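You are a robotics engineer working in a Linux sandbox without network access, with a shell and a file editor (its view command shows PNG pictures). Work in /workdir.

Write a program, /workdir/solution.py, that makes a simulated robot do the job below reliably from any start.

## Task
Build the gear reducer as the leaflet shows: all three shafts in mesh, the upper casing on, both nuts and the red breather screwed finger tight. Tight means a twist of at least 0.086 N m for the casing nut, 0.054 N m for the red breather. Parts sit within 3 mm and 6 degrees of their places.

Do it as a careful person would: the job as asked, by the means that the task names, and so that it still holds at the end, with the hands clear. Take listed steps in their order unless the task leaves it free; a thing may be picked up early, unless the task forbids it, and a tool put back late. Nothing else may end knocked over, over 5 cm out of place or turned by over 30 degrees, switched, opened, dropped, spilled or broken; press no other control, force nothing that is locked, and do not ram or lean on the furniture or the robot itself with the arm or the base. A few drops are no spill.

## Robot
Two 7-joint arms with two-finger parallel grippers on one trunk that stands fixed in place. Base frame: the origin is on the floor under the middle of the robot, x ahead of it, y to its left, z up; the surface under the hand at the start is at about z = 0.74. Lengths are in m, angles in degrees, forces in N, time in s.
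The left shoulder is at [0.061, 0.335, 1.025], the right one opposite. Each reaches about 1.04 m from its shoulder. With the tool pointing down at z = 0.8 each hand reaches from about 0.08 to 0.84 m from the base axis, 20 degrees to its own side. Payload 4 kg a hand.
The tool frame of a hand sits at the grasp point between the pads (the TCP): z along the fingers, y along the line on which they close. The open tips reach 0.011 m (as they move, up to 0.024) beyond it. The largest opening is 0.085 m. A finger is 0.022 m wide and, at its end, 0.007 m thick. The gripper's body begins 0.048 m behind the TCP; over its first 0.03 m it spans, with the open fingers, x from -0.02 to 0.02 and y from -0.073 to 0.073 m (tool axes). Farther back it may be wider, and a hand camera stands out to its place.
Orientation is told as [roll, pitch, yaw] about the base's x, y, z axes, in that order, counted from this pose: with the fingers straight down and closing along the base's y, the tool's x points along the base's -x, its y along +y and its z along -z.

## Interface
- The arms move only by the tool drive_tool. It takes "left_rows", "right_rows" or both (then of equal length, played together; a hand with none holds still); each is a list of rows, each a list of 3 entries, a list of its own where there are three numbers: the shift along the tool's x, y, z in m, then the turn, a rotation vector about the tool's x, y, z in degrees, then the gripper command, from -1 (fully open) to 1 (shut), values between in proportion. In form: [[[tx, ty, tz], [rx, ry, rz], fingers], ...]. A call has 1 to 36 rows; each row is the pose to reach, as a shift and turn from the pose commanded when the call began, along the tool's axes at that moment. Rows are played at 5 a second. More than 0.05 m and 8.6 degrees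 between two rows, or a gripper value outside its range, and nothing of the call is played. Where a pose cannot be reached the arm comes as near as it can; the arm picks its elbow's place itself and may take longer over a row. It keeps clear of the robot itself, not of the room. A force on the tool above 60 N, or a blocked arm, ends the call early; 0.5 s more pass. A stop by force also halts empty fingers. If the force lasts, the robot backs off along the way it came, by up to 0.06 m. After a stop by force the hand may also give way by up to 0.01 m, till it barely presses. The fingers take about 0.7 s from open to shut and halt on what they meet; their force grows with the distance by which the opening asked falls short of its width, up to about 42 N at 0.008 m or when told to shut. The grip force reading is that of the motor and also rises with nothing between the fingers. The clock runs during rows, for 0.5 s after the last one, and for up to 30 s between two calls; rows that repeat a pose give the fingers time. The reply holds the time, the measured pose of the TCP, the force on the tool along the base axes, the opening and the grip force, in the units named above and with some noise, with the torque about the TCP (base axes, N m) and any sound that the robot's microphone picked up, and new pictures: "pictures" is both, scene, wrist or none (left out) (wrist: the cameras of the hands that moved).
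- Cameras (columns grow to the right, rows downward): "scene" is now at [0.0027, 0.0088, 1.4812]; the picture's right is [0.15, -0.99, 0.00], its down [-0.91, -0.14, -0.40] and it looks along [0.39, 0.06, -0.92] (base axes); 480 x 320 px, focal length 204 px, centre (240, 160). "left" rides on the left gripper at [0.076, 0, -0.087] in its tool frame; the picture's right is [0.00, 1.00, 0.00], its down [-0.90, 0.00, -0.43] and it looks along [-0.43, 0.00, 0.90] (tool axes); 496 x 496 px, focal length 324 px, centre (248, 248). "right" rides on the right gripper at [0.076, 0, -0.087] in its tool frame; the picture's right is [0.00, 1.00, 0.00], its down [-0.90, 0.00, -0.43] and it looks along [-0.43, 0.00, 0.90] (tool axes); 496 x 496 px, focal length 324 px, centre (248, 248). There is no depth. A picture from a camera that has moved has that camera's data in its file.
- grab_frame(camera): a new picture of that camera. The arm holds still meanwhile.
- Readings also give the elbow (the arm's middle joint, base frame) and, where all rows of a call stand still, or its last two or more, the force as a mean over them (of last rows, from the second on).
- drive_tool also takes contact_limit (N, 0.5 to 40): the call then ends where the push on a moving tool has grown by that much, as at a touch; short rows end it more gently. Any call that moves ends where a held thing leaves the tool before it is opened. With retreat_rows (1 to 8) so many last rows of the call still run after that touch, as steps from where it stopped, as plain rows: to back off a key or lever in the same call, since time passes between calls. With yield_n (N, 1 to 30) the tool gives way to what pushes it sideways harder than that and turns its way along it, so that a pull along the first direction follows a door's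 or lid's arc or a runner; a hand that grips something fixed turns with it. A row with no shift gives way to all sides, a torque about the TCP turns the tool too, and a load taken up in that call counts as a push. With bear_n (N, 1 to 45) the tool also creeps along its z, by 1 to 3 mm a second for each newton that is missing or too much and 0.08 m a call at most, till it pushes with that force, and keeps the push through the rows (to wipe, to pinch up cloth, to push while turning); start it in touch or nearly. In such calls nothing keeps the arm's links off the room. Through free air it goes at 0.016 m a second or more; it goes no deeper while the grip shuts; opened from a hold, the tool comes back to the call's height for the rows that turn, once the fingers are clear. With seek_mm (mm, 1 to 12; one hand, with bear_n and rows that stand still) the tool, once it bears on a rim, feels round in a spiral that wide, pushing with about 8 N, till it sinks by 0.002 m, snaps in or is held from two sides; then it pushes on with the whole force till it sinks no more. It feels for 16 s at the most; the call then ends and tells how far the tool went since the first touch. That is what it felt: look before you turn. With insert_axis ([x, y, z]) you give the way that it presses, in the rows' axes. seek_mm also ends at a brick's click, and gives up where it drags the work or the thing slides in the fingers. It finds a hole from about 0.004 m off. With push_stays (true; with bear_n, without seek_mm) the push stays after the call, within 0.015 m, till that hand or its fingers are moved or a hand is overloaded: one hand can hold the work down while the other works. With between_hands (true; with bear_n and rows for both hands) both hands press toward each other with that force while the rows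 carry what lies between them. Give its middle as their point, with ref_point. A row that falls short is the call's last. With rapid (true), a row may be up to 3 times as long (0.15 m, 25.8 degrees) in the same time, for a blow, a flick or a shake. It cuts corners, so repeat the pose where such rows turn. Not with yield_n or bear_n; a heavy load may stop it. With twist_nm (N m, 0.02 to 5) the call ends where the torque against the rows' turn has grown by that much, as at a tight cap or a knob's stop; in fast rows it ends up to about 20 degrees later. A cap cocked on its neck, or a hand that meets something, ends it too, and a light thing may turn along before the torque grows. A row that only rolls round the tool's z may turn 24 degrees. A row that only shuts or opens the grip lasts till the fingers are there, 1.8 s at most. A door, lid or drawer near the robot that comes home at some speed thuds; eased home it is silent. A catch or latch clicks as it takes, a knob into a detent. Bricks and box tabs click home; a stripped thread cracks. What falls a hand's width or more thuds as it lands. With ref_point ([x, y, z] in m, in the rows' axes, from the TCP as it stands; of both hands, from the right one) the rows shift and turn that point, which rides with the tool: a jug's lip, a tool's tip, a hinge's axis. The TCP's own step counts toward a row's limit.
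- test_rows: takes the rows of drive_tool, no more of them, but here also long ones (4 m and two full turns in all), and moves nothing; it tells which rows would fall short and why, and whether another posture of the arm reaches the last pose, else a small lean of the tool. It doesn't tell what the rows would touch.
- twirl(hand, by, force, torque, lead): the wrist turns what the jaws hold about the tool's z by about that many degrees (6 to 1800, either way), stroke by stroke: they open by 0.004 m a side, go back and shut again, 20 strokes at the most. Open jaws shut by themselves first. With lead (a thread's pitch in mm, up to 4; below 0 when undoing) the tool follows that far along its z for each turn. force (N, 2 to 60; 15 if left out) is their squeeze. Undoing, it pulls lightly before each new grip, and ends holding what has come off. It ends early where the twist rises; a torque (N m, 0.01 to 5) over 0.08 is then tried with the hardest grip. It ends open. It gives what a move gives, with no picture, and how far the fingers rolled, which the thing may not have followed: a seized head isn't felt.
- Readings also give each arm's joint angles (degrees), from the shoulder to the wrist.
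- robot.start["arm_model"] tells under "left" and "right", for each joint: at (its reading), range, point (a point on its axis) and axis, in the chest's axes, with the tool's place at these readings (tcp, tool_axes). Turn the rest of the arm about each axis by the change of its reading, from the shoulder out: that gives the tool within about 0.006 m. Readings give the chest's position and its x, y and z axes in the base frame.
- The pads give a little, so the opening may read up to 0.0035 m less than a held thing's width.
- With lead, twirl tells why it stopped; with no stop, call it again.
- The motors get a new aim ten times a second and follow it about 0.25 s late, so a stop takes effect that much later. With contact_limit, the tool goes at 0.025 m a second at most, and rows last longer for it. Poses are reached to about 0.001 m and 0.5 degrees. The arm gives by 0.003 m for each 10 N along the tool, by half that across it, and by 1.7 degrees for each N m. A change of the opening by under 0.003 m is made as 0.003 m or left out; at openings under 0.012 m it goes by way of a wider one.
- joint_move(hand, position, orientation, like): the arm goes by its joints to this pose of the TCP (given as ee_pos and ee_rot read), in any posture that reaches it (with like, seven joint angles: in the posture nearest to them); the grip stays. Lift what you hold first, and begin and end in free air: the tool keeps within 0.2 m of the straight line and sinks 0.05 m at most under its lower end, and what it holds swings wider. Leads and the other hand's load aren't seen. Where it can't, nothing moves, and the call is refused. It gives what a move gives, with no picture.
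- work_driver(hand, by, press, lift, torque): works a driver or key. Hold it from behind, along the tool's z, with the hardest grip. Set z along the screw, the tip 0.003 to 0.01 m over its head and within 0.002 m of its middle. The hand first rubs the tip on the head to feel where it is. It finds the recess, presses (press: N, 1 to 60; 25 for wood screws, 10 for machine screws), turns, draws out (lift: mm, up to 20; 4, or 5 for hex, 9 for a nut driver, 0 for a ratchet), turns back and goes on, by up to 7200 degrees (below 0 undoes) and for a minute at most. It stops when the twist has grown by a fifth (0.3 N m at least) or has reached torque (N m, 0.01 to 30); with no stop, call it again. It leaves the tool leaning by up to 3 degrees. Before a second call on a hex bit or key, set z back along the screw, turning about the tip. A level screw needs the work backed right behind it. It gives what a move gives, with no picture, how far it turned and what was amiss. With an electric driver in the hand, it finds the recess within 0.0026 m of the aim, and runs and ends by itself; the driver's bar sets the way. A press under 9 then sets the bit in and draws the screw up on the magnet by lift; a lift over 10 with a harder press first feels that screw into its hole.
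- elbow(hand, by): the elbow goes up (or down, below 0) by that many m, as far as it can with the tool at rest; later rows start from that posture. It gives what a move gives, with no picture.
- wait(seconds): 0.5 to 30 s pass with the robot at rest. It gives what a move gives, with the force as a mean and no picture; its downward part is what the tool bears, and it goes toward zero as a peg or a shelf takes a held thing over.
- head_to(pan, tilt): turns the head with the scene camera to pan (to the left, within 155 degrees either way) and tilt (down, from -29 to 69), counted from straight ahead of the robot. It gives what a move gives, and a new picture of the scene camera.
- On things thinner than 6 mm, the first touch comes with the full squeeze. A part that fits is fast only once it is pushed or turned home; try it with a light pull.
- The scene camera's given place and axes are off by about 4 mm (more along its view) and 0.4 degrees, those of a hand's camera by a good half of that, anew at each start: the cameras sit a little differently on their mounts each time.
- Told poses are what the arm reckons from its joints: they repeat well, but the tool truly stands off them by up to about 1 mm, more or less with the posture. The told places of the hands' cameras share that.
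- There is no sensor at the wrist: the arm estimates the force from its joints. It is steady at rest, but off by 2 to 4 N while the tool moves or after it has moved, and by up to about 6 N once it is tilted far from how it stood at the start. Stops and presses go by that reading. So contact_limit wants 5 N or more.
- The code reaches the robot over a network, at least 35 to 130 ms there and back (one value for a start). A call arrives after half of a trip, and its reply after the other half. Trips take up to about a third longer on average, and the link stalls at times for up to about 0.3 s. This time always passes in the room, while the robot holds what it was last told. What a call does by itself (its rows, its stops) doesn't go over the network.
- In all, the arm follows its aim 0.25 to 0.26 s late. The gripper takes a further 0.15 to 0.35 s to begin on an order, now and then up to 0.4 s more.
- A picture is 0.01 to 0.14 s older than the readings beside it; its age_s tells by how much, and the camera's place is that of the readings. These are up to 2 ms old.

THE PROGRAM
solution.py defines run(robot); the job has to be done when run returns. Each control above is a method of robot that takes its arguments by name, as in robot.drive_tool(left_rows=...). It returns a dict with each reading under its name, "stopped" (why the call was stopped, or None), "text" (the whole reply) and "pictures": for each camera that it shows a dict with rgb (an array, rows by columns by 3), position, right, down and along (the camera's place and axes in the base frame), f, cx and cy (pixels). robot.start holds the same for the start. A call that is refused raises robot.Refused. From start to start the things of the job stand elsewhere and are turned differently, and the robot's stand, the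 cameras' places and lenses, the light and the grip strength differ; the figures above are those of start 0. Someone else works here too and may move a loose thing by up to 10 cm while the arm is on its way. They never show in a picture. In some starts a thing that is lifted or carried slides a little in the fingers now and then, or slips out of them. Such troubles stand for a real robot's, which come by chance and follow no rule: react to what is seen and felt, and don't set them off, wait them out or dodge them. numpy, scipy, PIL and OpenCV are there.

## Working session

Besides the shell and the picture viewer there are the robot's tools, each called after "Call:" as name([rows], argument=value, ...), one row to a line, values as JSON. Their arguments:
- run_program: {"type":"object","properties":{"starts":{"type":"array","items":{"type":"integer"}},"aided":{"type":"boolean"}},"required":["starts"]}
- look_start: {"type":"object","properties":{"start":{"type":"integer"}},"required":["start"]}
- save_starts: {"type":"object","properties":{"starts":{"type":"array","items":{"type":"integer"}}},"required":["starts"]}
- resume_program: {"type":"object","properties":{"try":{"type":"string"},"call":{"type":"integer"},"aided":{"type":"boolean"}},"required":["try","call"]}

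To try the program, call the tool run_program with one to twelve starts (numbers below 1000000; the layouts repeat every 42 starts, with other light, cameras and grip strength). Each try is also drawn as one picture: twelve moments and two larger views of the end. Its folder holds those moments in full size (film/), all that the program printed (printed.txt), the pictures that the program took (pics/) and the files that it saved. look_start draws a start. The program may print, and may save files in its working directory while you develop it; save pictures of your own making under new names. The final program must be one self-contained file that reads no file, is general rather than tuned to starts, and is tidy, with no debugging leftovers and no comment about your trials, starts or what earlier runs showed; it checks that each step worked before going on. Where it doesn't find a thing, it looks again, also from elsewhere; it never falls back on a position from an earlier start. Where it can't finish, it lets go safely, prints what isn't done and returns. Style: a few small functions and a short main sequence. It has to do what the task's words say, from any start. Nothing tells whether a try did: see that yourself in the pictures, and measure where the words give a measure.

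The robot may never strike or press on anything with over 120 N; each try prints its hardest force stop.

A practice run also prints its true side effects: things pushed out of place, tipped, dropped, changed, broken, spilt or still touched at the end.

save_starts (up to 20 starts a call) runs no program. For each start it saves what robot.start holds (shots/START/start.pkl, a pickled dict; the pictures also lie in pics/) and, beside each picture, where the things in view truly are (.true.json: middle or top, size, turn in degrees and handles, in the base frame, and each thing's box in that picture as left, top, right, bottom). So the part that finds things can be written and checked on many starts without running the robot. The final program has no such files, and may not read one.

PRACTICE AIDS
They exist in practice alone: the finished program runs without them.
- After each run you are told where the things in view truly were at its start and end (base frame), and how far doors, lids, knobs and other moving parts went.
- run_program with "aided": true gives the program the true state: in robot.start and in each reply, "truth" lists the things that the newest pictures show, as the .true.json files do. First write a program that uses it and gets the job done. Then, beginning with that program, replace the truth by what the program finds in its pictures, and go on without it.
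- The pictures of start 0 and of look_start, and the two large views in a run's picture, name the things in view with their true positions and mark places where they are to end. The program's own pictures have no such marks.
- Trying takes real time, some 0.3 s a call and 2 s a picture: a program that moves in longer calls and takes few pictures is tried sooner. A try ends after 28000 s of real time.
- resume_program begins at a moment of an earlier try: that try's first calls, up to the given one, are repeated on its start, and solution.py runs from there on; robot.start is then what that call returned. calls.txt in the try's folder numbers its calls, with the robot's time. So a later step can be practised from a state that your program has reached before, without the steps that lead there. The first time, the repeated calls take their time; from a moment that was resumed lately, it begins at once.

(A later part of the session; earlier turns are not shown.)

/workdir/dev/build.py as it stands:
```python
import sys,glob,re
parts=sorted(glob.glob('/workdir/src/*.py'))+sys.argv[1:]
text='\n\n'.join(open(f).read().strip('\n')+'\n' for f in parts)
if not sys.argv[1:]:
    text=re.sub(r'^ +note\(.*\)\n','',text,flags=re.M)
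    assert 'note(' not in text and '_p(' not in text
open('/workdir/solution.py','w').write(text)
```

```bash
cd /workdir && sed -n 910,1330p solution.py
```

```text
ACROSS = 0.27
LEANS = (0, 15, -15, 30, -30, 45, -45)


@dataclass
class Grip:
    """The tool's pose, the part's width there, and how much less sure this grip is than others."""
    T: np.ndarray
    width: float
    doubt: float = 0.0


@dataclass
class Load:
    """A part in a hand: its pose in the tool's axes, and the grip by which it was taken up."""
    part: Part
    held: np.ndarray
    grip: Grip


def pinches(point, across, width, depth, leans, doubt=0.0):
    """Grips that close along `across` with the tips `depth` beyond the point, leaning about that line."""
    axes = [rot(across * lean * DEG) @ frame(s * across, -Z) for lean in leans for s in BOTH]
    return [Grip(pose(point + R[:, 2] * (depth - tip_reach(width)), R), width, doubt) for R in axes]


def side_grips(T, z, *pinch):
    """Grips across a round or six-sided thing at that height along its axis; by its flats where it stands upright."""
    flats = [T[:3, :3] @ rot(Z * turn * DEG) @ X for turn in (0, 60, 120)]
    lines = flats if abs(T[2, 2]) > 0.95 else [np.cross(Z, T[:3, 2])]
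    return [grip for line in lines for grip in pinches(place(T, Z * z), unit(line * (1, 1, 0)), *pinch)]


def end_grips(T, z, *pinch):
    """Grips along the axis of a thing that lies on its side, with their middle at that height along it."""
    return pinches(place(T, Z * z), T[:3, 2], *pinch) if abs(T[2, 2]) < 0.85 else []


def spun(goal, held, spins):
    """Tool poses that bring a held part to the goal, turned about its own axis by these angles (degrees)."""
    return [goal @ pose(R=rot(Z * spin * DEG)) @ inv(held) for spin in spins]


def most_upright(goal, held):
    """As spun, for the one turn that leaves the tool the most upright."""
    down, fingers = goal[:3, :3].T @ -Z, held[:3, :3].T @ Z
    return spun(goal, held, [(np.arctan2(down[1], down[0]) - np.arctan2(fingers[1], fingers[0])) / DEG])


def lean_of(T):
    return np.arccos(np.clip(-T[2, 2], -1, 1))


def hand_at(T, width):
    return hand_shape(round(width / MM), True), T


def raised(T, height):
    return shifted(T, Z * max(height - T[2, 3], 0))


def has_room(T, width, things, margin=1.5 * MM):
    """Whether the hand, opened for a thing of that width, can go in to this pose and out again."""
    return all(clearance(hand_at(backed(T, by), width + PLAY), things, BENCH + 0.5 * MM - margin) > margin
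               for by in (0, HOVER / 2, HOVER))


def possible_grips(job, part, grips):
    """The surest grips that there is room for, of these and of others a little askew to them."""
    def askew(grip, turn, side):
        T = turned(grip.T, Z * turn * DEG, part.T[:3, 3])
        doubt = grip.doubt + (abs(turn) / 30 + abs(side) / 10 + 0.8 if turn or side else 0)
        return Grip(shifted(T, T[:3, 0] * side * MM), grip.width, doubt)

    turns = (0, 15, -15, 30, -30) if part.shape.radius < 0.04 else (0,)
    grips = [askew(*choice) for choice in itertools.product(grips, turns, (0, 4, -4, 7, -7))]
    grips.sort(key=lambda grip: lean_of(grip.T) + grip.doubt)
    things = job.obstacles(part)
    free = (grip for grip in grips if has_room(grip.T, grip.width, things + [(part.shape, part.T)]))
    return [Grip(grip.T, grip.width, grip.doubt + 1.5 * (not has_room(grip.T, grip.width, things, 4 * MM)))
            for grip in itertools.islice(free, 70)]


def plans(job, part, T, grips, goals):
    """Each (arm, grip, tool pose at the goal) that takes a part from T to goals(pose in the hand), easiest first."""
    obstacles, takes = job.obstacles(part), {}
    repeats = {id(grip): sum(np.dot(gap(grip.T, U), (1, 0.03)) < 0.006 for U in job.tried) for grip in grips}
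    pairs = [(grip, target) for grip in grips if lean_of(grip.T) < 62 * DEG and repeats[id(grip)] < 2
             for target in goals(inv(grip.T) @ T) if lean_of(target) < 62 * DEG]

    def effort(arm, grip, target, room):
        return (lean_of(grip.T) + lean_of(target) + 2 * max(20 * DEG - room, 0) - 0.05 * room + grip.doubt
                + 0.2 * gap(grip.T, target)[0] - 0.3 * arm.sign * T[1, 3] + 0.5 * repeats[id(grip)])

    poses = [V for grip, target in pairs for U in (grip.T, target) for V in (U, raised(backed(U, HOVER), 0.9))]
    options = [(arm, *pair, room) for arm in job.arms if pairs
               for pair, room in zip(pairs, arm.solve(poses)[1].reshape(-1, 4).min(1))
               if room > 2 * DEG and min(arm.sign * T[1, 3], arm.sign * pair[1][1, 3]) > -ACROSS]
    for arm, grip, target, _ in sorted(options, key=lambda option: effort(*option)):
        if id(grip) not in takes:
            takes[id(grip)] = has_room(grip.T, grip.width, obstacles + [(part.shape, T)])
        if takes[id(grip)] and has_room(target, grip.width, obstacles):
            yield arm, grip, target


def best_plan(job, part, grips, goals):
    """The easiest plan for the part where it lies that never straightens the wrist and is in reach; or None."""
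    asked = []
    for arm, grip, target in itertools.islice(plans(job, part, part.T, grips, goals), 120):
        over = raised(grip.T, 0.85), raised(target, 0.85)
        if asked.count(arm) < 25 and arm.solve(arm.path(*over, 0.05, 15 * DEG))[1].min() > 0:
            asked.append(arm)
            take_turn(job, arm)
            if arm.reaches([*way_over(job, arm, backed(grip.T, HOVER)), grip.T, *over, target]):
                return arm, grip, target
    return None


def free_heights(job, arm, poses, floor):
    """For each tool pose the least height at which the hand and its load keep clear of things and of the floor."""
    obstacles = job.obstacles(arm.load and arm.load.part)
    bodies = [hand_at(np.eye(4), max(arm.opening, arm.width))]
    bodies += [(arm.load.part.shape, arm.load.held)] if arm.load else []

    def least(T):
        lowest = min(place(T @ U, shape.points)[:, 2].min() for shape, U in bodies)
        for rise in np.arange(floor + MARGIN + MM - lowest, 1.1 - T[2, 3], 0.01):
            if all(clearance((shape, shifted(T, Z * rise) @ U), obstacles) > MARGIN for shape, U in bodies):
                return T[2, 3] + rise
        return np.inf

    return np.array([least(T) for T in poses])


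def way_over(job, arm, target):
    """The poses that take the empty hand up, over and down to the target."""
    floor = BENCH + 0.065 * (norm((target - arm.T)[:2, 3]) > 0.04)
    height = free_heights(job, arm, [arm.T, *arm.path(arm.T, target, 0.02, 12 * DEG)], floor).max()
    if height == np.inf:
        raise Failed(f"the {arm.side} hand has no free way")
    return raised(arm.T, height), raised(target, height), target


def slip_risks(job, load, grid):
    """How bad a slip would be at each point of a grid: a long fall is, the more so near an open edge of the bench."""
    points = np.vstack([place(T, shape.points) for shape, T in job.obstacles(load.part)])
    tops = np.zeros(grid.shape[:2])
    np.maximum.at(tops.reshape(-1), cKDTree(grid.reshape(-1, 2)).query(points[:, :2])[1], points[:, 2] - BENCH)
    size = 2 * round(max(load.part.shape.radius, 0.04) / 0.01) + 1
    falls = cv2.dilate(tops, cv2.getStructuringElement(cv2.MORPH_ELLIPSE, (size, size)))
    (x, y), low, high = grid.transpose(2, 0, 1), job.spots.min(0) - 0.04, job.spots.max(0) + 0.04
    sheltered = np.maximum.accumulate(tops, axis=1) > 0.03
    inland = np.minimum.reduce([x - low[0] + sheltered, y - low[1], high[1] - y])
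    rolls_off = (1 + 50 * falls) * np.exp(-inland / (0.04 + 3 * falls))
    return (0.015 + 3 * falls + 2 * cv2.blur(falls, (5, 5)) + rolls_off).ravel()


def cheapest_line(points, costs, ends, halt):
    """Indices of the cheapest line between two points of a grid, with a halt worth that length somewhere on it."""
    steps = cKDTree(points).sparse_distance_matrix(cKDTree(points), 0.023, output_type="coo_matrix")
    steps.data *= (costs[steps.row] + costs[steps.col]) / 2
    totals, (back, onward) = dijkstra(steps, indices=ends, return_predecessors=True)
    line = [np.argmin(totals.sum(0) + halt * costs)]
    while line[0] != ends[0]:
        line.insert(0, back[line[0]])
    while line[-1] != ends[1]:
        line.append(onward[line[-1]])
    return line


def safest_line(job, arm, target, near, far):
    """Poses to the target along the line of least risk, so near to and far from the shoulder; turns where it's safe."""
    grid, turns = level_grid(REACH, 0.01), [arm.T, *arm.path(arm.T, target, 1, DEG)]
    points = grid.reshape(-1, 2)
    ends = [norm(points - T[:2, 3], axis=1).argmin() for T in (arm.T, target)]
    out = norm(points - arm.pivots[0, :2], axis=1)
    risks = slip_risks(job, arm.load, grid) + 9 * ((out < min(near, *out[ends])) | (out > max(far, *out[ends])))
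    line = cheapest_line(points, risks, ends, len(turns) * 0.003)
    spots = np.vstack([arm.T[:2, 3], uniform_filter1d(points[line], 3, axis=0)[1:-1], target[:2, 3]])
    turn = risks[line[1:]] ** -3 / np.sum(risks[line[1:]] ** -3) * (len(turns) - 1)
    rows = np.r_[0, np.cumsum(np.maximum(norm(np.diff(spots, axis=0), axis=1) / 0.02, turn / 7))]
    evenly = np.linspace(0, rows[-1], int(rows[-1]) + 2)
    values = [np.interp(evenly, rows, values) for values in (*spots.T, np.r_[0, np.cumsum(turn)])]
    return [pose((x, y, target[2, 3]), turns[round(k)][:3, :3]) for x, y, k in zip(*values)]


def carry(job, arm, target):
    """Takes the load to the target low over the bench, along the safest line if the arm can follow that."""
    bands = ((0.31, 0.72), (0.37, 0.72), (0.37, 0.62)) if norm((target - arm.T)[:2, 3]) > 0.04 else ()
    lines = [safest_line(job, arm, target, *band) for band in bands]
    ways = []
    for line in lines + [[arm.T, *arm.path(arm.T, target, 0.02)]]:
        heights = maximum_filter1d(free_heights(job, arm, line, BENCH), 3)
        if heights.max() < np.inf:
            way = [pose((*T[:2, 3], z), T[:3, :3]) for T, z in zip(line, heights)]
            ways.append([*way[:-1], raised(target, heights[-1]), target])
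    if not ways:
        raise Failed(f"there is no free way for the {arm.load.part.name}")
    arm.go(*next(filter(arm.reaches, ways), ways[-1]), step=0.021, turn=8.1 * DEG)


def park(job, arm):
    """Takes the hand out of the way, to its own side."""
    home = pose((0.35, 0.62 * arm.sign, 0.98), downward(arm.sign * 90 * DEG))
    if gap(arm.T, home)[0] > 0.02:
        try:
            arm.go(*way_over(job, arm, home))
        except Failed:
            if arm.joints[3] < 15 * DEG:
                arm.go(shifted(arm.T, unit(arm.pivots[0] - arm.T[:3, 3]) * 0.1 + Z * 0.05))
            if arm.T[2, 3] < 0.93:
                raise
    usual = arm.solve([home])[0][0]
    if gap(arm.T, home)[0] > 0.02 or abs(arm.joints - usual).max() > 60 * DEG:
        arm.read(job.robot.joint_move(hand=arm.side, position=home[:3, 3].tolist(),
                                      orientation=[0, 0, 90 * arm.sign], like=(usual / DEG).tolist()))


def take_turn(job, arm):
    """Parks the other arm, and this one too if its shoulder has twisted far or its wrist has flipped over."""
    for other in job.arms:
        if other is not arm or abs(arm.joints[2]) > 80 * DEG or arm.joints[5] < 0:
            park(job, other)


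def look(job, arm, point, distance, yaw, pitch):
    """A view of a point with the hand at this yaw and pitch (degrees) or as near as it gets, in a list; or none."""
    across = np.cross(unit((point - arm.pivots[0]) * (1, 1, 0)), Z)
    changes = itertools.product((0, 8, -8, 16, -16, 24, 32, 40), (0, 45, -45, 90, -90, 135, -135), (0, 0.02, 0.08))
    stands = [arm.facing(point, rot(across * lean * DEG) @ downward((yaw + turn) * DEG) @ rot(Y * pitch * DEG),
                         distance + more)
              for lean, turn, more in sorted(changes, key=lambda change: np.abs(change) @ (1, 0.33, 250))]
    stands = (stand for stand, room in zip(stands, arm.solve(stands)[1])
              if room > 10 * DEG and clearance(hand_at(stand, OPEN), job.obstacles(), BENCH + 0.06) > 0.02)
    for stand in itertools.islice(stands, 12):
        take_turn(job, arm)
        arm.opening = OPEN
        way = way_over(job, arm, stand)
        if arm.reaches(way):
            arm.go(*way)
            return [arm.picture(job.obstacles())]
    return []


# ---------------------------------------------------------------- knowing the bench

TRIES = 16
FINE = (7, 5, 4, 3, 2, 1.5, 1, 1)


class Job:
    """The robot and what is known of the bench."""

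    def __init__(self, robot):
        self.robot, self.arms = robot, [Arm(robot, side) for side in ("left", "right")]
        self.leaflet, self.lower = Part("leaflet", LEAFLET), Part("lower casing", LOWER)
        self.rest, self.block = Part("shaft rest", REST), Part("plug block", BLOCK)
        self.upper = Part("upper casing", UPPER, rests=[(0, 0, roll) for roll in (0, 105, -105, 165, -165)])
        self.output = Part("output shaft", OUTPUT, 15 * DEG, ((65, 0), (90, 0), (100, 3), (149, 0), (180, 0)))
        self.counter = Part("countershaft", COUNTER, 30 * DEG, ((90, 0), (57, 0), (149, 0), (180, 0), (0, 0)))
        self.pinion = Part("pinion shaft", PINION, 30 * DEG, ((78, 0), (90, 0), (90, 25)))
        self.breather = Part("red breather", BREATHER, 60 * DEG, ((86, 0), (47, 0), (134, 0), (180, 0), (0, 4.5)))
        self.nuts = [Part("casing nut", NUT, 60 * DEG, ((0, 0), (90, 0))) for _ in STUDS]
        self.loose = [self.upper, self.rest, self.block, self.output, self.pinion, self.counter, self.breather,
                      *self.nuts]
        self.spots, self.tried, self.surveys = [], [], 0

    def obstacles(self, but=None):
        parts = [self.leaflet, self.lower, *self.loose]
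        return [(part.shape, part.T) for part in parts if part is not but and part.T is not None]


def survey(job):
    """Each hand's views of its half of the bench, from other places each time."""
    shift, yaw, distance = ((0, 90, 0.34), (0.04, 45, 0.3), (-0.04, 135, 0.32))[job.surveys % 3]
    job.surveys += 1
    spots = [(x, y) for k, y in enumerate((0.08, 0.29, 0.5)) for x in (0.32, 0.5, 0.68)[::(-1) ** k]]
    return {arm: [view for x, y in spots for view in
                  look(job, arm, np.array([x + shift, (y - shift) * arm.sign, BENCH]), distance, yaw * arm.sign, 25)]
            for arm in job.arms}


def calibrate(job, views):
    """Finds how the cameras truly sit on the hands, by looking at the lower casing from several sides."""
    middle = job.lower.T[:3, 3] - Z * 0.012
    groups = {arm: views[arm] + [view for yaw in (0, 90, 180) for pitch in (15, -15)
                                 for view in look(job, arm, middle, 0.22, yaw * arm.sign, pitch)]
              for arm in job.arms[::-1]}
    fits = [fit_mounts(list(groups.values()), turned(job.lower.T, Z * turn)) for turn in (0, np.pi)]
    score, T, mounts = max(fits, key=lambda fit: fit[0])
    if score < SEEN:
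        raise Failed("the lower casing was not made out")
    job.lower.T = job.lower.anchor = T
    for arm, mount in zip(groups, mounts):
        for holder in (arm, *views[arm]):
            holder.mount = mount


def take_stock(job, views):
    """Keeps the loose things that are still seen where they were, and searches for the others."""
    for part in job.loose:
        if part.T is not None and not part.fitted:
            score, T = best_of(part, [(1, part.T)], views, job.obstacles(part))
            part.T = T if score > 1.2 * LIKE else None
    for part in job.loose:
        if part.T is None:
            part.T = find(part, views, job.obstacles(), job.lower.T if part.handled else None)
    job.spots = bare_spots(views)


def look_around(job):
    """Surveys the bench, a second time if something is missing."""
    views = []
    for _ in range(2):
        views += sum(survey(job).values(), [])
        take_stock(job, views)
        if all(part.T is not None for part in job.loose):
            break


def get_bearings(job, lower):
    """Finds the leaflet's stand and the lower casing, calibrates the hands' cameras and finds the loose things."""
    for arm in job.arms:
        park(job, arm)
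    for pan, tilt in ((0, 50), (10, 40), (-10, 60)):
        picture = job.robot.head_to(pan=pan, tilt=tilt)["pictures"]["scene"]
        scene = View(picture, camera_pose(picture))
        job.leaflet.T = find_leaflet(scene)
        if job.leaflet.T is not None:
            break
    views = survey(job)
    both = sum(views.values(), [])
    lower.T = find(lower, both, job.obstacles(lower))
    if lower.T is None:
        raise Failed("the lower casing was not found")
    calibrate(job, views)
    if job.leaflet.T is not None:
        in_front = shifted(job.leaflet.T, -X * 0.012)
        job.leaflet.T = refine(LEAFLET, in_front, both, (20, 20, 0.1, 0.05, 0.05, 5), (12, 10, 8, 6, 4, 3, 2))[0]
    take_stock(job, both)
    if any(part.T is None for part in job.loose):
        look_around(job)
    lower.fitted = True


def at_rest(part):
    """The part's pose in the nearest of the ways in which it can lie, and the slack that keeps it so."""
    x, y, z = part.T[:3, 2]
    tilt, lift = min(part.rests, key=lambda rest: abs(rest[0] * DEG - np.arctan2(np.hypot(x, y), z)))
    T = pose(part.T[:3, 3], rot(Z * np.arctan2(y, x)) @ rot(Y * tilt * DEG)) if tilt % 180 else levelled(part.T)
    above = over_bench(part.shape, T) - lift * MM
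    return (shifted(T, -Z * above), (20, 20, 0.05, 0.05, 0.05, 30)) if above < 4 * MM else (T, LEVEL)


def settle(job, part, views):
    """Takes the part's pose from close views, each of which has to show it. A small part is likely to lie at rest."""
    def fit(weight, T, slack):
        T, scores = lock_on(part, T, views, slack, sigmas=FINE, others=job.obstacles(part))
        return weight * scores.mean(), T, scores

    if part.shape is NUT and part.T[2, 2] < 0:
        part.T = part.T @ pose(R=rot(X * np.pi))
    fits = [fit(1.3, *at_rest(part))] if part.shape.radius < 0.04 else []
    if not fits or abs(part.T[2, 2]) < 0.97:
        fits.append(fit(1, part.T, FREE))
    _, T, scores = ranked(fits)[0]
    if scores.min() < 0.8 * SEEN or scores.mean() < SEEN:
        part.misses.append(part.T)
        raise Failed(f"the {part.name} is not where it was")
    part.T = shifted(T, -Z * min(over_bench(part.shape, T), 0))


def reconsider(job, part, views):
    """Lets close views decide between the pose that the part is thought to have and others near it."""
    known, zone = job.obstacles(part), part.T[:2, 3] + np.outer(BOTH, (1, 1)) * (0.1 + part.shape.radius)
    others = [(1, T) for _, T in guesses(part, views, known, zone) if gap(T, part.T)[0] < 0.1]
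    T = best_of(part, [(1.1, part.T), *others], views, known)[1]
    part.T = part.T if T is None else T


def inspect(job, part, arm=None, doubtful=False):
    """Two close looks at a part, with this arm or the nearer one, else with the other; gives the views."""
    if part.T is None:
        raise Failed(f"the {part.name} was not found")
    views = []
    for arm in sorted(job.arms, key=lambda other: (other is not arm, -other.sign * part.T[1, 3])):
        if len(views) < 2:
            views += [view for pitch in (35, 5) for view in look(job, arm, part.T[:3, 3], 0.2, 90 * arm.sign, pitch)]
    if not views:
        part.misses.append(part.T)
        raise Failed(f"the {part.name} is out of reach")
    if doubtful:
        reconsider(job, part, views)
    settle(job, part, views)
    return views


def true_up(job, base, views):
    """Corrects the pose of a thing that stands level by a little, to where these views show it."""
    start = base.T if base.anchor is None else base.anchor
    T, scores = refine(base.shape, start, views, (2, 2, 1.5, 0.01, 0.01, 1), (4, 3, 2, 1.5, 1, 1), job.obstacles(base))
    if scores.max() < SEEN:
        raise Failed(f"the {base.name} is not where it was")
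    base.T = T


# ---------------------------------------------------------------- taking and placing

def reach_for(job, arm, part, grip):
    """Brings the open fingers round the part, with a last look on the way; gives the grip as it then is."""
    job.tried.append(grip.T)
    part.handled = True
    arm.go(*way_over(job, arm, backed(grip.T, HOVER)))
    arm.raise_elbow()
    view = arm.picture()
    sight, slack = frame(view.T[:3, 0], part.T[:3, 3] - view.eye), (2, 2, 0.2, 0.3, 0.3, 2)
    T, scores = refine(part.shape, part.T, [view], slack, (5, 3, 2, 1.5, 1), job.obstacles(part), sight)
    if scores[0] < 0.8 * SEEN:
        raise Failed(f"the {part.name} is not where it was")
    grip, part.T = Grip(T @ inv(part.T) @ grip.T, grip.width), T
    arm.fingers(grip.width + PLAY)
```

```bash
cd /workdir && sed -n 1330,1800p solution.py
```

```text
    arm.fingers(grip.width + PLAY)
    arm.go(backed(grip.T, 0.02))
    if arm.feel(grip.T) > 2.5 * MM:
        raise Failed(f"the fingers met something on the way to the {part.name}")
    return grip


def pick(job, arm, part, grip):
    """Takes the part and lifts it a little."""
    grip = reach_for(job, arm, part, grip)
    arm.fingers(0)
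    if abs(arm.width - grip.width + MM) > 4 * MM:
        raise Failed(f"the fingers missed the {part.name}")
    arm.load = Load(part, inv(arm.T) @ part.T, grip)
    arm.go(shifted(arm.T, Z * 0.014), step=0.007)
    check_load(arm, arm.picture())


def check_load(arm, view):
    """Sees where the part now sits in the hand; its depth, tilt and turn are taken anew only if it has moved."""
    shape, expected, along = arm.load.part.shape, arm.T @ arm.load.held, arm.T[:3, 2]

    def fit(slack, slid=0, turn=0):
        start = nudged(expected, np.r_[along * slid * MM, along * turn * DEG])
        T, scores = refine(shape, start, [view], slack, FINE, axes=arm.T[:3, :3])
        return scores[0] - abs(slid) / 160 - abs(turn) / 400, T

    score, T = fit((1, 0.3, 0.1, 0.5, 0.5, 1))
    if score < SEEN or gap(T, expected)[0] > 1.5 * MM or gap(T, expected)[1] > 2 * DEG:
        moves = (0, 0), (8, 0), (-8, 0), (0, 20), (0, -20)
        score, T = ranked([(score, T), *(fit((5, 0.5, 5, 1, 15, 2), *move) for move in moves)])[0]
    if score < SEEN:
        raise Failed(f"the {arm.load.part.name} has shifted in the fingers")
    arm.load.held = inv(arm.T) @ T


def release(arm):
    """Opens the fingers a little and draws them back."""
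    if arm.load:
        arm.load.part.T, arm.load = arm.T @ arm.load.held, None
    arm.fingers(min(arm.width + PLAY, OPEN))
    arm.go(backed(arm.T, HOVER), step=0.015)


def set_down(job, arm, target):
    carry(job, arm, shifted(target, Z * 0.015))
    arm.feel(shifted(target, -Z * 4 * MM), 7, 2 * MM)
    release(arm)


def roomy_spots(job, part):
    """Some bare spots with room for the part, from other things and from the bench's edge; the handiest first."""
    edges = np.vstack([place(T, shape.points[::5])[:, :2] for shape, T in job.obstacles(part)])
    inland = np.minimum(job.spots - job.spots.min(0), job.spots.max(0) - job.spots)[:, :2].min(1)
    room = np.minimum([norm(edges - spot[:2], axis=1).min() for spot in job.spots], inland) - part.shape.radius
    cost = [abs(spot[0] - 0.47) + 0.3 * norm(spot - part.T[:3, 3]) + 0.2 * abs(spot[1]) - 2 * min(wide, 0.08)
            for spot, wide in zip(job.spots, room)]
    return [job.spots[k] for k in np.argsort(cost) if room[k] > 0.015][:40:4]


def laid(shape, T, spot):
    """T lowered onto the bench at the spot, in twelve turns."""
    low = pose((*spot[:2], T[2, 3] - over_bench(shape, T)), T[:3, :3])
    return [turned(low, Z * yaw * DEG) for yaw in range(0, 360, 30)]


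def better_places(job, part, will_do):
    """Ways to lay the part down: at rest where it will do; else just in the open, tipped towards its rest."""
    spots, rest, level = roomy_spots(job, part), lying(part.shape, *part.rests[0]), part.rests[0][0] == 0
    for spot in spots:
        ends = list(filter(will_do, laid(part.shape, rest, spot)))
        yield lambda held: [end for T in ends for end in (spun(T, held, [0]) if level else most_upright(T, held))]
    up = swing(part.T[:3, 2], Z)
    for tip in [up - unit(up) * tilt for tilt in np.radians([30, 45, 120]) if level and tilt < norm(up)] + [0 * up]:
        ends = [T for spot in spots[:2] for T in laid(part.shape, turned(part.T, tip), spot)]
        yield lambda held: [T @ inv(held) for T in ends]


def draw_near(job, part):
    """Rakes the upper casing towards the robot between open fingers, which are rolled so as to reach farther."""
    inward, tips = unit(part.T[:3, 1] * (1, 1, 0)) * -np.sign(part.T[0, 1]), place(part.T, Z * 0.018)
    rakes = [Grip(turned(grip.T, np.cross(Z, inward) * roll * DEG, tips), grip.width)
             for roll in (10, 18) for grip in pinches(tips, inward, 0.07, 0, [0])]
    for way in (0.05, 0.025):
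        end = shifted(part.T, inward * way)
        room = clearance((part.shape, end), job.obstacles(part), 0) > 0
        plan = room and best_plan(job, part, rakes, lambda held: [end @ inv(held)])
        if plan:
            arm, grip, _ = plan
            reach_for(job, arm, part, grip)
            arm.feel(shifted(arm.T, inward * (way + 0.012)), 15)
            part.T = end
            return release(arm)
    raise Failed(f"the {part.name} is out of reach")


def relay(job, part, any_grips, grips, goals):
    """Lays the part down where, and turned so that, one of the grips can take it to its goal."""
    def will_do(T):
        return all(any(plans(job, part, U, grips(U), goals)) for U in (turned(T, Z * off) for off in (0, 0.15, -0.15)))

    takes = possible_grips(job, part, any_grips(part.T))
    for places in better_places(job, part, will_do) if takes else ():
        plan = best_plan(job, part, takes, places)
        if plan:
            arm, grip, target = plan
            end = target @ inv(grip.T) @ part.T
            pick(job, arm, part, grip)
            return set_down(job, arm, end @ inv(arm.load.held))
    if part is job.upper and part.T[2, 2] > 0.95:
        return draw_near(job, part)
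    raise Failed(f"no way was found to take the {part.name}")


def fetch(job, part, grips, goals, any_grips):
    """Picks the part up for one of its goals, after laying it better if need be; gives the arm and its target."""
    for _ in range(4):
        inspect(job, part, doubtful=part.handled)
        plan = best_plan(job, part, grips(part.T), goals)
        if plan:
            pick(job, plan[0], part, plan[1])
            return plan[0], plan[2]
        relay(job, part, any_grips, grips, goals)
    raise Failed(f"the {part.name} could not be laid so that it can be taken")


def aim(job, arm, base):
    """From above the goal: sees where the part sits in the hand, and where its base stands."""
    view = arm.picture()
    check_load(arm, view)
    arm.load.part.T = arm.T @ arm.load.held
    true_up(job, base, [view])


def lower_onto(job, arm, base, target, target_of, clear, slack):
    """Lowers the load to target_of(pose in the hand, attempt), aiming anew whenever it stops short.

    A load that keeps stopping just short has slid down in the fingers, and is home all the same.
    """
    carry(job, arm, shifted(target, Z * (clear + 0.012)))
    for attempt in range(4):
        aim(job, arm, base)
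        target = target_of(arm.load.held, attempt)
        arm.go(shifted(target, Z * clear), step=0.004)
        arm.feel(shifted(target, -Z * 2 * MM), 10, 2.5 * MM)
        if arm.T[2, 3] - target[2, 3] < min(slack + attempt * 1.5 * MM, 6 * MM):
            return
        arm.go(shifted(target, Z * (clear + 0.012)), step=0.006)
    raise Failed(f"the {arm.load.part.name} would not go down into its place")


def sits_at(part, goal, distance=2 * MM, angle=3 * DEG):
    """Whether the part was last seen at the goal; a round one may be turned about its axis."""
    if part.T is None:
        return False
    apart, turn = gap(part.T, goal)
    return apart < distance and (norm(swing(part.T[:3, 2], goal[:3, 2])) if part.period else turn) < angle


# ---------------------------------------------------------------- shafts and upper casing

def bearing_grips(T):
    return end_grips(T, 0, 0.056, -5.5 * MM, LEANS)


def seat_of(job, shaft):
    x, facing = {job.output: (SEATS[0], 90), job.counter: (SEATS[1], -90), job.pinion: (SEATS[2], -90)}[shaft]
    return job.lower.T @ pose((x * MM, 0, 0), rot(X * facing * DEG))


def seat_shaft(job, part):
    gear_width, clear = (0.034, 0.023) if part is job.pinion else (0.064, 0.034)

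    def any_grips(T):
        return bearing_grips(T) + [grip for depth, doubt in ((13, 0.2), (6, 0.8))
                                   for grip in side_grips(T, 9 * MM, gear_width, depth * MM, LEANS, doubt)]

    def goals(held):
        return most_upright(seat_of(job, part), held)

    def target_of(held, attempt):
        return goals(held)[0] @ held @ pose(R=rot(Z * (0, 7, -7, 3)[attempt] * DEG)) @ inv(held)

    arm = None
    if not sits_at(part, seat_of(job, part)):
        arm, target = fetch(job, part, bearing_grips, goals, any_grips)
        lower_onto(job, arm, job.lower, target, target_of, clear, 2 * MM)
        release(arm)
    views = inspect(job, part, arm)
    true_up(job, job.lower, views)
    for shaft in [shaft for shaft in (job.output, job.counter, job.pinion) if shaft.fitted or shaft is part]:
        shaft.fitted = False
        settle(job, shaft, views)
        if not sits_at(shaft, seat_of(job, shaft)):
            raise Failed(f"the {shaft.name} is not in its seat")
        shaft.fitted = True


def hood_grips(T):
    return [grip for lean in (0, 10, -10, 20, -20)
            for grip in pinches(place(T, Z * 0.02), T[:3, 1], 0.048, -0.011 * np.sin(abs(lean) * DEG), [lean])]


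def wall_grips(T):
    """Grips for an upper casing that may lie on its side or its back."""
    walls = [pinches(place(T, (x * MM, side * 0.033, 0.009)), T[:3, 2], 0.0185, 7 * MM, [0], 0.3)
             for x in (14.5, -30.5) for side in BOTH]
    return sum(walls, hood_grips(T) + pinches(place(T, Z * 0.009), T[:3, 1], 0.066, 5 * MM, LEANS, 0.3))


def close_casing(job, part):
    def target_of(held, attempt):
        return job.lower.T @ pose((0, (0, 0, 0.7, -0.7)[attempt] * MM, 0)) @ inv(held)

    arm = None
    if not sits_at(part, job.lower.T):
        arm, target = fetch(job, part, hood_grips, lambda held: spun(job.lower.T, held, [0]), wall_grips)
        lower_onto(job, arm, job.lower, target, target_of, 0.036, 2 * MM)
        release(arm)
    true_up(job, job.lower, inspect(job, part, arm))
    if not sits_at(part, job.lower.T):
        raise Failed("the upper casing is not down on the lower one")
    part.T, part.fitted = levelled(pose((*part.T[:2, 3], job.lower.T[2, 3]), part.T[:3, :3])), True


# ---------------------------------------------------------------- nuts and breather

LEAD = 1.5 * MM
LEVER, LEAST_TORQUE = 7.5 * MM, 0.14


def nut_grips(T):
    return side_grips(T, 0, 0.017, 2.5 * MM, [0]) if abs(T[2, 2]) > 0.95 else []


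def any_nut_grips(T):
    return [grip for depth, doubt in ((2.5 * MM, 0), (-1.5 * MM, 0.8)) for grip in
            side_grips(T, 0, 0.017, depth, LEANS, doubt) + end_grips(T, 0, 0.01, depth, LEANS, doubt)]


def head_grips(T):
    return side_grips(T, 0, 0.02, -2.5 * MM, [0]) if T[2, 2] > 0.95 else []


def cap_grips(T, leans=(45, -45, 37, -37, 53, -53)):
    return side_grips(shifted(T, -Z * 0.5 * MM), 10.5 * MM, 0.02, 0, leans if T[2, 2] < 0.5 else LEANS)


def any_breather_grips(T):
    steep = side_grips(T, 10.5 * MM, 0.02, 4 * MM, LEANS[:3])
    return steep + cap_grips(T, LEANS[3:]) + end_grips(T, 6 * MM, 0.026, 3 * MM, LEANS, 0.5)


def start_thread(job, arm, target, spot):
    """Sets the load on its thread, and turns it under a light push until it holds against a light pull."""
    part, target = arm.load.part, shifted(target, Z * 0.02)
    wind = arm.sign * arm.solve([target])[0][0, 6] + 75 * DEG
    carry(job, arm, turned(target, Z * wind, place(job.lower.T, spot)))
    for _ in range(4):
        aim(job, arm, job.lower)
        centre = place(job.lower.T, spot)
        upright = pose(arm.T[:3, 3], downward(lean_and_yaw(arm.T[:3, :3])[1]))
        target = shifted(upright, centre - (upright @ arm.load.held)[:3, 3])
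        arm.go(shifted(target, Z * 4 * MM), step=0.004)
        arm.feel(shifted(target, -Z * 4 * MM), 7, 1.5 * MM)
        arm.drive([turned(arm.aim, -Z * turn * DEG, centre) for turn in range(0, 151, 10)], bear_n=5)
        down = arm.T
        left = arm.feel(shifted(down, Z * 6 * MM), 6, MM)
        if left > 2.5 * MM:
            arm.drive([down] * 2)
            part.T, arm.load = levelled(pose(centre - Z * LEAD, (arm.T @ arm.load.held)[:3, :3])), None
            return
        arm.go(shifted(arm.T, Z * 0.014), shifted(target, Z * 0.02))
    raise Failed(f"the thread of the {part.name} would not catch")


def tighten(job, arm, part, grip, seat_height, torque):
    """Turns the part until it takes the torque twice, the second time at once; the fingers sink with it.

    A weak grip would ride round the corners, so less torque is asked of it.
    """
    axis, above, stops = arm.T[:2, 3], grip.T[2, 3] - part.T[2, 3], 0
    arm.fingers(0)
    torque = float(np.clip(arm.reply[arm.side + "_grip_force"] * LEVER, LEAST_TORQUE, torque))
    for _ in range(10):
        arm.fingers(grip.width + PLAY)
        arm.go(pose((*axis, part.T[2, 3] + above), downward(lean_and_yaw(arm.T[:3, :3])[1])), step=2 * MM)
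        arm.read(job.robot.twirl(hand=arm.side, by=180 if stops else 540, lead=LEAD / MM, torque=torque, force=20))
        rolled, stopped = arm.reply["fingers rolled"], "torque" in (arm.reply["stopped"] or "")
        part.T = raised(shifted(part.T, -Z * LEAD * rolled / 360), seat_height)
        if stopped and stops and rolled < 20:
            return
        stops += stopped
    raise Failed(f"the {part.name} does not get tight")


def seat_as_seen(job, part, spot, arm=None):
    """Looks closely at the part and at the casing; gives the pose of that spot of the casing."""
    true_up(job, job.lower, inspect(job, part, arm))
    return job.lower.T @ pose(spot)


def on_thread(job, part, spot):
    """Whether a close look shows the part on its thread already."""
    if part.T is None or norm(part.T[:3, 3] - place(job.lower.T, spot)) > 0.02:
        return False
    seat = seat_as_seen(job, part, spot)
    return norm((part.T - seat)[:2, 3]) < 3.5 * MM and sits_at(part, seat, 0.012, 10 * DEG)


def screw_on(job, part, grips, any_grips, spot, travel, torque):
    """Screws the part down to its spot on the casing, from that far above it."""
    if on_thread(job, part, spot):
        plan = best_plan(job, part, grips(part.T), lambda held: spun(part.T, held, [0]))
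        if not plan:
            raise Failed(f"the {part.name} is out of reach")
        arm = plan[0]
        reach_for(job, arm, part, plan[1])
    else:
        start = job.lower.T @ pose(spot + Z * travel)
        arm, target = fetch(job, part, grips, lambda held: spun(start, held, range(0, 360, 30)), any_grips)
        start_thread(job, arm, target, spot + Z * travel)
    tighten(job, arm, part, grips(part.T)[0], place(job.lower.T, spot)[2], torque)
    release(arm)
    seat = seat_as_seen(job, part, spot, arm)
    if not sits_at(part, seat, 2.5 * MM, 6 * DEG):
        raise Failed(f"the {part.name} is not down on its seat")
    part.fitted = True


def screw_nut(job, part):
    spot = np.array([STUDS[job.nuts.index(part)], 0, BOSS + 5]) * MM
    screw_on(job, part, nut_grips, any_nut_grips, spot, 9 * MM, 0.22)


def stand_breather(job):
    """Stands the breather in the plug block, so that it can be taken from above."""
    def goals(held):
        return spun(job.block.T, held, range(0, 360, 15))

    def target_of(held, attempt):
        along_sight = unit(arm.T[:3, 2] * (1, 1, 0)) * (0, 0, 2.2, -2.2)[attempt] * MM
        return levelled(pose(job.block.T[:3, 3] + along_sight, (arm.T @ held)[:3, :3])) @ inv(held)

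    part = job.breather
    inspect(job, job.block)
    arm, target = fetch(job, part, cap_grips, goals, any_breather_grips)
    lower_onto(job, arm, job.block, target, target_of, 0.011, 5.5 * MM)
    release(arm)
    part.T = levelled(pose(job.block.T[:3, 3], part.T[:3, :3]))


def screw_breather(job, part):
    spot = np.array([VENT_X, 0, VENT_Z]) * MM
    holes = [job.lower.T @ pose(spot), *[job.block.T] * (job.block.T is not None)]
    if not any(sits_at(part, hole, 0.009, 12 * DEG) for hole in holes):
        stand_breather(job)
    screw_on(job, part, head_grips, head_grips, spot, 7 * MM, 0.18)


# ---------------------------------------------------------------- the sequence

def put_down(job, arm):
    """Lays down a load that may have slid: under the hand if the bench is bare there, else where it was taken."""
    load, held = arm.load, arm.load.held

    def lowered():
        return shifted(arm.T, -Z * (over_bench(load.part.shape, arm.T @ held) + 4 * MM))

    bodies = hand_at(lowered(), OPEN), (load.part.shape, lowered() @ held)
    if min(clearance(body, job.obstacles(load.part), 0) for body in bodies) < MARGIN:
        load.held = inv(arm.T) @ shifted(arm.T @ held, -Z * 0.015)
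        with suppress(Failed):
            carry(job, arm, shifted(load.grip.T, Z * 0.03))
        load.held = held
    if arm.width > 3 * MM:
        arm.feel(lowered(), 7, 2 * MM)


def let_go(job):
    """Puts down what a hand still holds, and takes both hands out of the way."""
    for arm in sorted(job.arms, key=lambda arm: arm.T[2, 3]):
        arm.read(job.robot.wait(seconds=0.5))
        if arm.load and arm.width > 3 * MM:
            put_down(job, arm)
        if arm.load or (arm.opening < OPEN and free_heights(job, arm, [arm.T], BENCH)[0] > arm.T[2, 3]):
            with suppress(Failed):
                release(arm)
        park(job, arm)


def attempt(job, step, part, again):
    """Does a step; after a mishap it first lets go and looks at the bench anew. Says whether it worked."""
    try:
        if again:
            let_go(job)
            if job.lower.fitted:
                look_around(job)
        step(job, part)
        return True
    except (Failed, job.robot.Refused, ValueError, IndexError) as why:
        print(why)
        return False


def run(robot):
    job = Job(robot)
    steps = {job.lower: get_bearings, job.output: seat_shaft, job.counter: seat_shaft, job.pinion: seat_shaft,
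             job.upper: close_casing, job.nuts[0]: screw_nut, job.nuts[1]: screw_nut, job.breather: screw_breather}
    worked, tries = True, dict.fromkeys(steps, 0)
    while (todo := [part for part in steps if not part.fitted]) and tries[todo[0]] < TRIES:
        tries[todo[0]] += 1
        worked = attempt(job, steps[todo[0]], todo[0], again=not worked)
    try:
        let_go(job)
    except (Failed, robot.Refused) as why:
        print(why)
    print("Not done: " + ", ".join(part.name for part in todo) if todo else "The gear reducer is built.")
```

```bash
cd /workdir && awk 'length>120{print FILENAME": "FNR}' solution.py; cp solution.py dev/final_candidate_043.py; cp -r src dev/src_043; python3 dev/build.py dev/hooks.py && cat dev/hooks.py | head -80
```

```text
import pickle, time, os
LOG = {'n': 0, 'calls': 0, 'step': 0, 'skip': 0}
def _f(v, k=1e3, d=1): return np.round(np.asarray(v) * k, d).tolist()
def note(*a):
    with open('log.txt', 'a') as f: print('#', *a, file=f)
def _p(T): return 'None' if T is None else f"{_f(T[:3,3])} z{_f(T[:3,2],1,3)} x{_f(T[:3,0],1,3)}"
class _Proxy:
    def __init__(s, r): s.r = r; s.start = r.start; s.Refused = r.Refused
    def __getattr__(s, name):
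        fn = getattr(s.r, name)
        def w(**k):
            LOG['calls'] += 1; LOG['last'] = name + ' ' + ' '.join(f'{a}={len(b) if a.endswith("rows") else b}' for a, b in k.items() if a not in ('like', 'position', 'orientation')).replace('left_rows=', '').replace('right_rows=', '')
            r = fn(**k)
            if name == 'test_rows' and 'every' not in r['text']: note('test', r['text'][:130])
            if name == 'head_to':
                pickle.dump(dict(pic=r['pictures']['scene'], truth=r.get('truth')), open(f"s{LOG['calls']:03d}.pkl", 'wb'))
            return r
        return w
_pic = Arm.picture
def _picture(self, *a):
    v = _pic(self, *a); LOG['n'] += 1; v.n = LOG['n']
    pickle.dump(dict(pic={k: x for k, x in self.reply['pictures'][self.side].items()}, tool=self.T, lens=self.lens, mount=self.mount, w=self.width, side=self.side, truth=self.reply.get('truth'),
                     parts=[p.T for p in _parts(LOG['job'])], load=self.load and (self.load.part.name, self.load.held)), open(f"v{v.n:03d}.pkl", 'wb'))
    note('view', v.n)
    return v
Arm.picture = _picture
_read = Arm.read
def _rd(self, reply):
    _read(self, reply)
    with open('log.txt', 'a') as f:
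        print(f"{LOG['calls']} {reply['clock']:.1f} {self.side[0]} {LOG.get('last','').replace('drive_tool','D')} p{_f(self.T[:3,3])} r{reply[self.side+'_ee_rot']} F{self.force.tolist()} M{reply[self.side+'_wrist_torque']} w{self.width*1e3:.1f} g{reply[self.side+'_grip_force']} q{_f(self.joints,1/DEG,0)} {('STOP ' + reply['stopped'][:200]) if reply.get('stopped') else ''} {reply.get('fingers rolled', '')} {' '.join(l for l in reply['text'].split(chr(10)) if 'sound' in l or 'heard' in l or 'short' in l)}".replace(', ', ' '), file=f)
Arm.read = _rd
def _trace(name, show):
    fn = globals()[name]
    def w(*a, **k):
        t = time.process_time()
        try: r = fn(*a, **k)
        except Failed as e:
            note(name, 'FAILED', e); raise
        note(name, show(r, *a, **k), f'[{time.process_time()-t:.1f}s]'); return r
    globals()[name] = w
def _parts(job): return [job.leaflet, job.lower, *job.loose]
def _name(shape): return next((k for k, v in globals().items() if v is shape and k.isupper()), '?')
_refine = refine
def refine(shape, T, views, *a, **k):
    r = _refine(shape, T, views, *a, **k)
    import sys
    by = sys._getframe(1).f_code.co_name
    if by not in ('find', 'lock_on', 'best_of', '<listcomp>'):
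        note('check_load' if by == 'fit' else by, _name(shape), f"v{[getattr(v,'n',0) for v in views][:6]} {_p(r[0])} moved {_f(r[0][:3,3]-T[:3,3])} {_f(rotvec(r[0][:3,:3]@T[:3,:3].T),1/DEG)} s{_f(r[1][:6],1,2)}")
    return r
_lock = lock_on
def lock_on(part, T, views, *a, **k):
    r = _lock(part, T, views, *a, **k)
    import sys
    by = sys._getframe(1).f_code.co_name
    if by not in ('find', 'best_of', '<listcomp>'):
        note('settle' if by == 'fit' else by, part.name, f"v{[getattr(v,'n',0) for v in views]} {_p(r[0])} moved {_f(r[0][:3,3]-T[:3,3])} s{_f(r[1],1,2)}")
    return r
_trace('find', lambda r, part, *a: f"{part.name} {_p(r)}")
_trace('find_leaflet', lambda r, *a: _p(r))
_trace('relay', lambda r, job, part, *a: part.name)
_trace('fit_mounts', lambda r, *a: f"{[_f(m[:3,3],d=2)+_f(rotvec(m[:3,:3]),1/DEG,2) for m in r[2]]} {_p(r[1])} s{r[0]:.2f}")
_trace('carry', lambda r, *a: '')
_best = best_plan
def best_plan(job, part, *a, **k):
    r = _best(job, part, *a, **k)
    import sys
    if sys._getframe(1).f_code.co_name in ('fetch', 'screw_on') or r:
        note('plan', f"{part.name} " + (f"{r[0].side} grip {_p(r[1].T)} to {_p(r[2])}" if r else 'none'))
    return r
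_Job = Job
def Job(robot):
    if not globals().get('RESUME'):
        job = LOG['job'] = _Job(robot); LOG['start'] = robot.start
        return job
    st = pickle.load(open(RESUME, 'rb'))
    robot.start = LOG['start'] = st['start']
    job = LOG['job'] = _Job(robot); LOG['step'] = st['step']; LOG['again'] = st['again']; LOG['calls'] = st['calls']; LOG['n'] = st['n']
```

Call:
run_program(starts=[146,147,148,149,150,151], aided=true)

```text
start 146: the program ran to its end; ended at 1147 s after 393 calls; force stops 0; side effects: none; picture: runs/043_start146/film.png
truly, at the start (base frame, m): output shaft middle [0.572, -0.126, 0.762], turned -154.0 degrees; countershaft middle [0.33, 0.205, 0.772], turned -12.0 degrees; pinion shaft middle [0.486, 0.318, 0.782], turned -101.0 degrees; upper casing middle [0.551, -0.322, 0.764], turned -176.0 degrees; casing nut middle [0.527, 0.019, 0.745], turned -6.0 degrees; casing nut middle [0.331, -0.134, 0.745], turned 94.0 degrees; red breather middle [0.54, -0.209, 0.75], turned 59.0 degrees; plug block middle [0.395, -0.38, 0.746], turned -90.0 degrees; shaft rest middle [0.485, 0.239, 0.758], turned -101.0 degrees; leaflet middle [0.762, -0.022, 0.873], turned -93.0 degrees
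truly, at the end (base frame, m): output shaft middle [0.445, -0.095, 0.794], turned -90.0 degrees; pinion shaft middle [0.416, -0.005, 0.794], turned -90.0 degrees; upper casing middle [0.43, -0.058, 0.818], turned -90.0 degrees; casing nut middle [0.43, 0.042, 0.821], turned 157.0 degrees; red breather middle [0.43, -0.072, 0.848], turned -126.0 degrees; plug block middle [0.395, -0.38, 0.746], turned -90.0 degrees
The gear reducer is built.

start 147: the program ran to its end; ended at 1381 s after 538 calls; force stops 0; side effects: none; picture: runs/043_start147/film.png
truly, at the start (base frame, m): output shaft middle [0.673, 0.114, 0.762], turned 54.0 degrees; countershaft middle [0.609, 0.001, 0.772], turned 88.0 degrees; pinion shaft middle [0.521, 0.237, 0.782], turned -85.0 degrees; upper casing middle [0.676, -0.412, 0.764], turned 111.0 degrees; casing nut middle [0.469, 0.077, 0.745], turned 90.0 degrees; casing nut middle [0.702, -0.241, 0.745], turned 98.0 degrees; red breather middle [0.473, -0.483, 0.75], turned 2.0 degrees; plug block middle [0.495, -0.43, 0.746], turned -90.0 degrees; shaft rest middle [0.542, 0.161, 0.758], turned -85.0 degrees
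truly, at the end (base frame, m): output shaft middle [0.545, -0.145, 0.794], turned -90.0 degrees; pinion shaft middle [0.517, -0.055, 0.794], turned -90.0 degrees; upper casing middle [0.53, -0.108, 0.818], turned -90.0 degrees; casing nut middle [0.53, -0.008, 0.821], turned 106.0 degrees; red breather middle [0.53, -0.122, 0.848], turned 37.0 degrees; plug block middle [0.495, -0.431, 0.746], turned -90.0 degrees
the countershaft is not where it was
the left arm: stopped in row 28 (left hand): the held thing left the tool
The gear reducer is built.

start 148: the program ran to its end; ended at 1161 s after 399 calls; force stops 0; side effects: none; picture: runs/043_start148/film.png
truly, at the start (base frame, m): output shaft middle [0.585, 0.352, 0.762], turned -109.0 degrees; countershaft middle [0.313, 0.137, 0.772], turned 48.0 degrees; pinion shaft middle [0.363, 0.436, 0.782], turned -109.0 degrees; upper casing middle [0.595, -0.118, 0.764], turned 90.0 degrees; casing nut middle [0.478, -0.353, 0.745], turned 89.0 degrees; casing nut middle [0.291, -0.055, 0.745], turned 88.0 degrees; red breather middle [0.384, -0.135, 0.75], turned 47.0 degrees; plug block middle [0.395, -0.28, 0.746], turned -90.0 degrees; shaft rest middle [0.351, 0.358, 0.758], turned -109.0 degrees; leaflet middle [0.782, 0.172, 0.873], turned -95.0 degrees
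truly, at the end (base frame, m): output shaft middle [0.446, 0.005, 0.794], turned -90.0 degrees; pinion shaft middle [0.417, 0.095, 0.794], turned -90.0 degrees; upper casing middle [0.43, 0.042, 0.818], turned -90.0 degrees; casing nut middle [0.43, -0.058, 0.821], turned 160.0 degrees; red breather middle [0.43, 0.028, 0.848], turned 6.0 degrees; shaft rest middle [0.351, 0.358, 0.758], turned -109.0 degrees; plug block middle [0.395, -0.28, 0.746], turned -90.0 degrees
The gear reducer is built.

start 149: the program ran to its end; ended at 1301 s after 476 calls; force stops 0; side effects: none; picture: runs/043_start149/film.png
truly, at the start (base frame, m): output shaft middle [0.329, -0.081, 0.762], turned 22.0 degrees; countershaft middle [0.658, 0.27, 0.772], turned 124.0 degrees; pinion shaft middle [0.426, 0.279, 0.782], turned -68.0 degrees; upper casing middle [0.627, -0.119, 0.764], turned 64.0 degrees; casing nut middle [0.344, -0.216, 0.745], turned -33.0 degrees; red breather middle [0.305, -0.306, 0.75], turned -11.0 degrees; shaft rest middle [0.467, 0.212, 0.758], turned -68.0 degrees; plug block middle [0.445, -0.38, 0.746], turned -90.0 degrees; leaflet middle [0.862, -0.004, 0.873], turned -93.0 degrees
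truly, at the end (base frame, m): output shaft middle [0.496, -0.095, 0.794], turned -90.0 degrees; pinion shaft middle [0.466, -0.005, 0.794], turned -90.0 degrees; upper casing middle [0.48, -0.058, 0.818], turned -90.0 degrees; casing nut middle [0.48, -0.158, 0.821], turned 161.0 degrees; red breather middle [0.48, -0.072, 0.848], turned -71.0 degrees; plug block middle [0.445, -0.38, 0.746], turned -90.0 degrees
the fingers missed the casing nut
The gear reducer is built.

start 150: the program ran to its end; ended at 1414 s after 527 calls; force stops 0; side effects: none; picture: runs/043_start150/film.png
truly, at the start (base frame, m): output shaft middle [0.501, 0.305, 0.777], turned -58.0 degrees; countershaft middle [0.627, 0.109, 0.772], turned 150.0 degrees; pinion shaft middle [0.561, 0.404, 0.782], turned -104.0 degrees; upper casing middle [0.595, -0.174, 0.764], turned 175.0 degrees; red breather middle [0.371, -0.003, 0.75], turned 77.0 degrees; shaft rest middle [0.557, 0.325, 0.758], turned -104.0 degrees; plug block middle [0.445, -0.28, 0.746], turned -90.0 degrees
truly, at the end (base frame, m): upper casing middle [0.48, 0.042, 0.818], turned -90.0 degrees; red breather middle [0.48, 0.028, 0.848], turned -63.0 degrees; plug block middle [0.445, -0.28, 0.746], turned -90.0 degrees; shaft rest middle [0.557, 0.325, 0.758], turned -104.0 degrees
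the red breather is not where it was
the right arm: it fell short
The gear reducer is built.

start 151: the program ran to its end; ended at 1137 s after 398 calls; force stops 0; side effects: none; picture: runs/043_start151/film.png
truly, at the start (base frame, m): output shaft middle [0.616, 0.329, 0.762], turned 135.0 degrees; countershaft middle [0.317, 0.118, 0.766], turned -162.0 degrees; pinion shaft middle [0.392, 0.487, 0.782], turned -73.0 degrees; upper casing middle [0.631, 0.02, 0.764], turned 92.0 degrees; casing nut middle [0.636, 0.185, 0.745], turned -75.0 degrees; casing nut middle [0.563, 0.044, 0.745], turned 48.0 degrees; red breather middle [0.351, 0.032, 0.75], turned 163.0 degrees; shaft rest middle [0.428, 0.416, 0.758], turned -73.0 degrees; plug block middle [0.445, -0.23, 0.746], turned -90.0 degrees
truly, at the end (base frame, m): upper casing middle [0.48, 0.092, 0.818], turned -90.0 degrees; red breather middle [0.48, 0.078, 0.848], turned -49.0 degrees; shaft rest middle [0.428, 0.416, 0.758], turned -73.0 degrees
The gear reducer is built.
```

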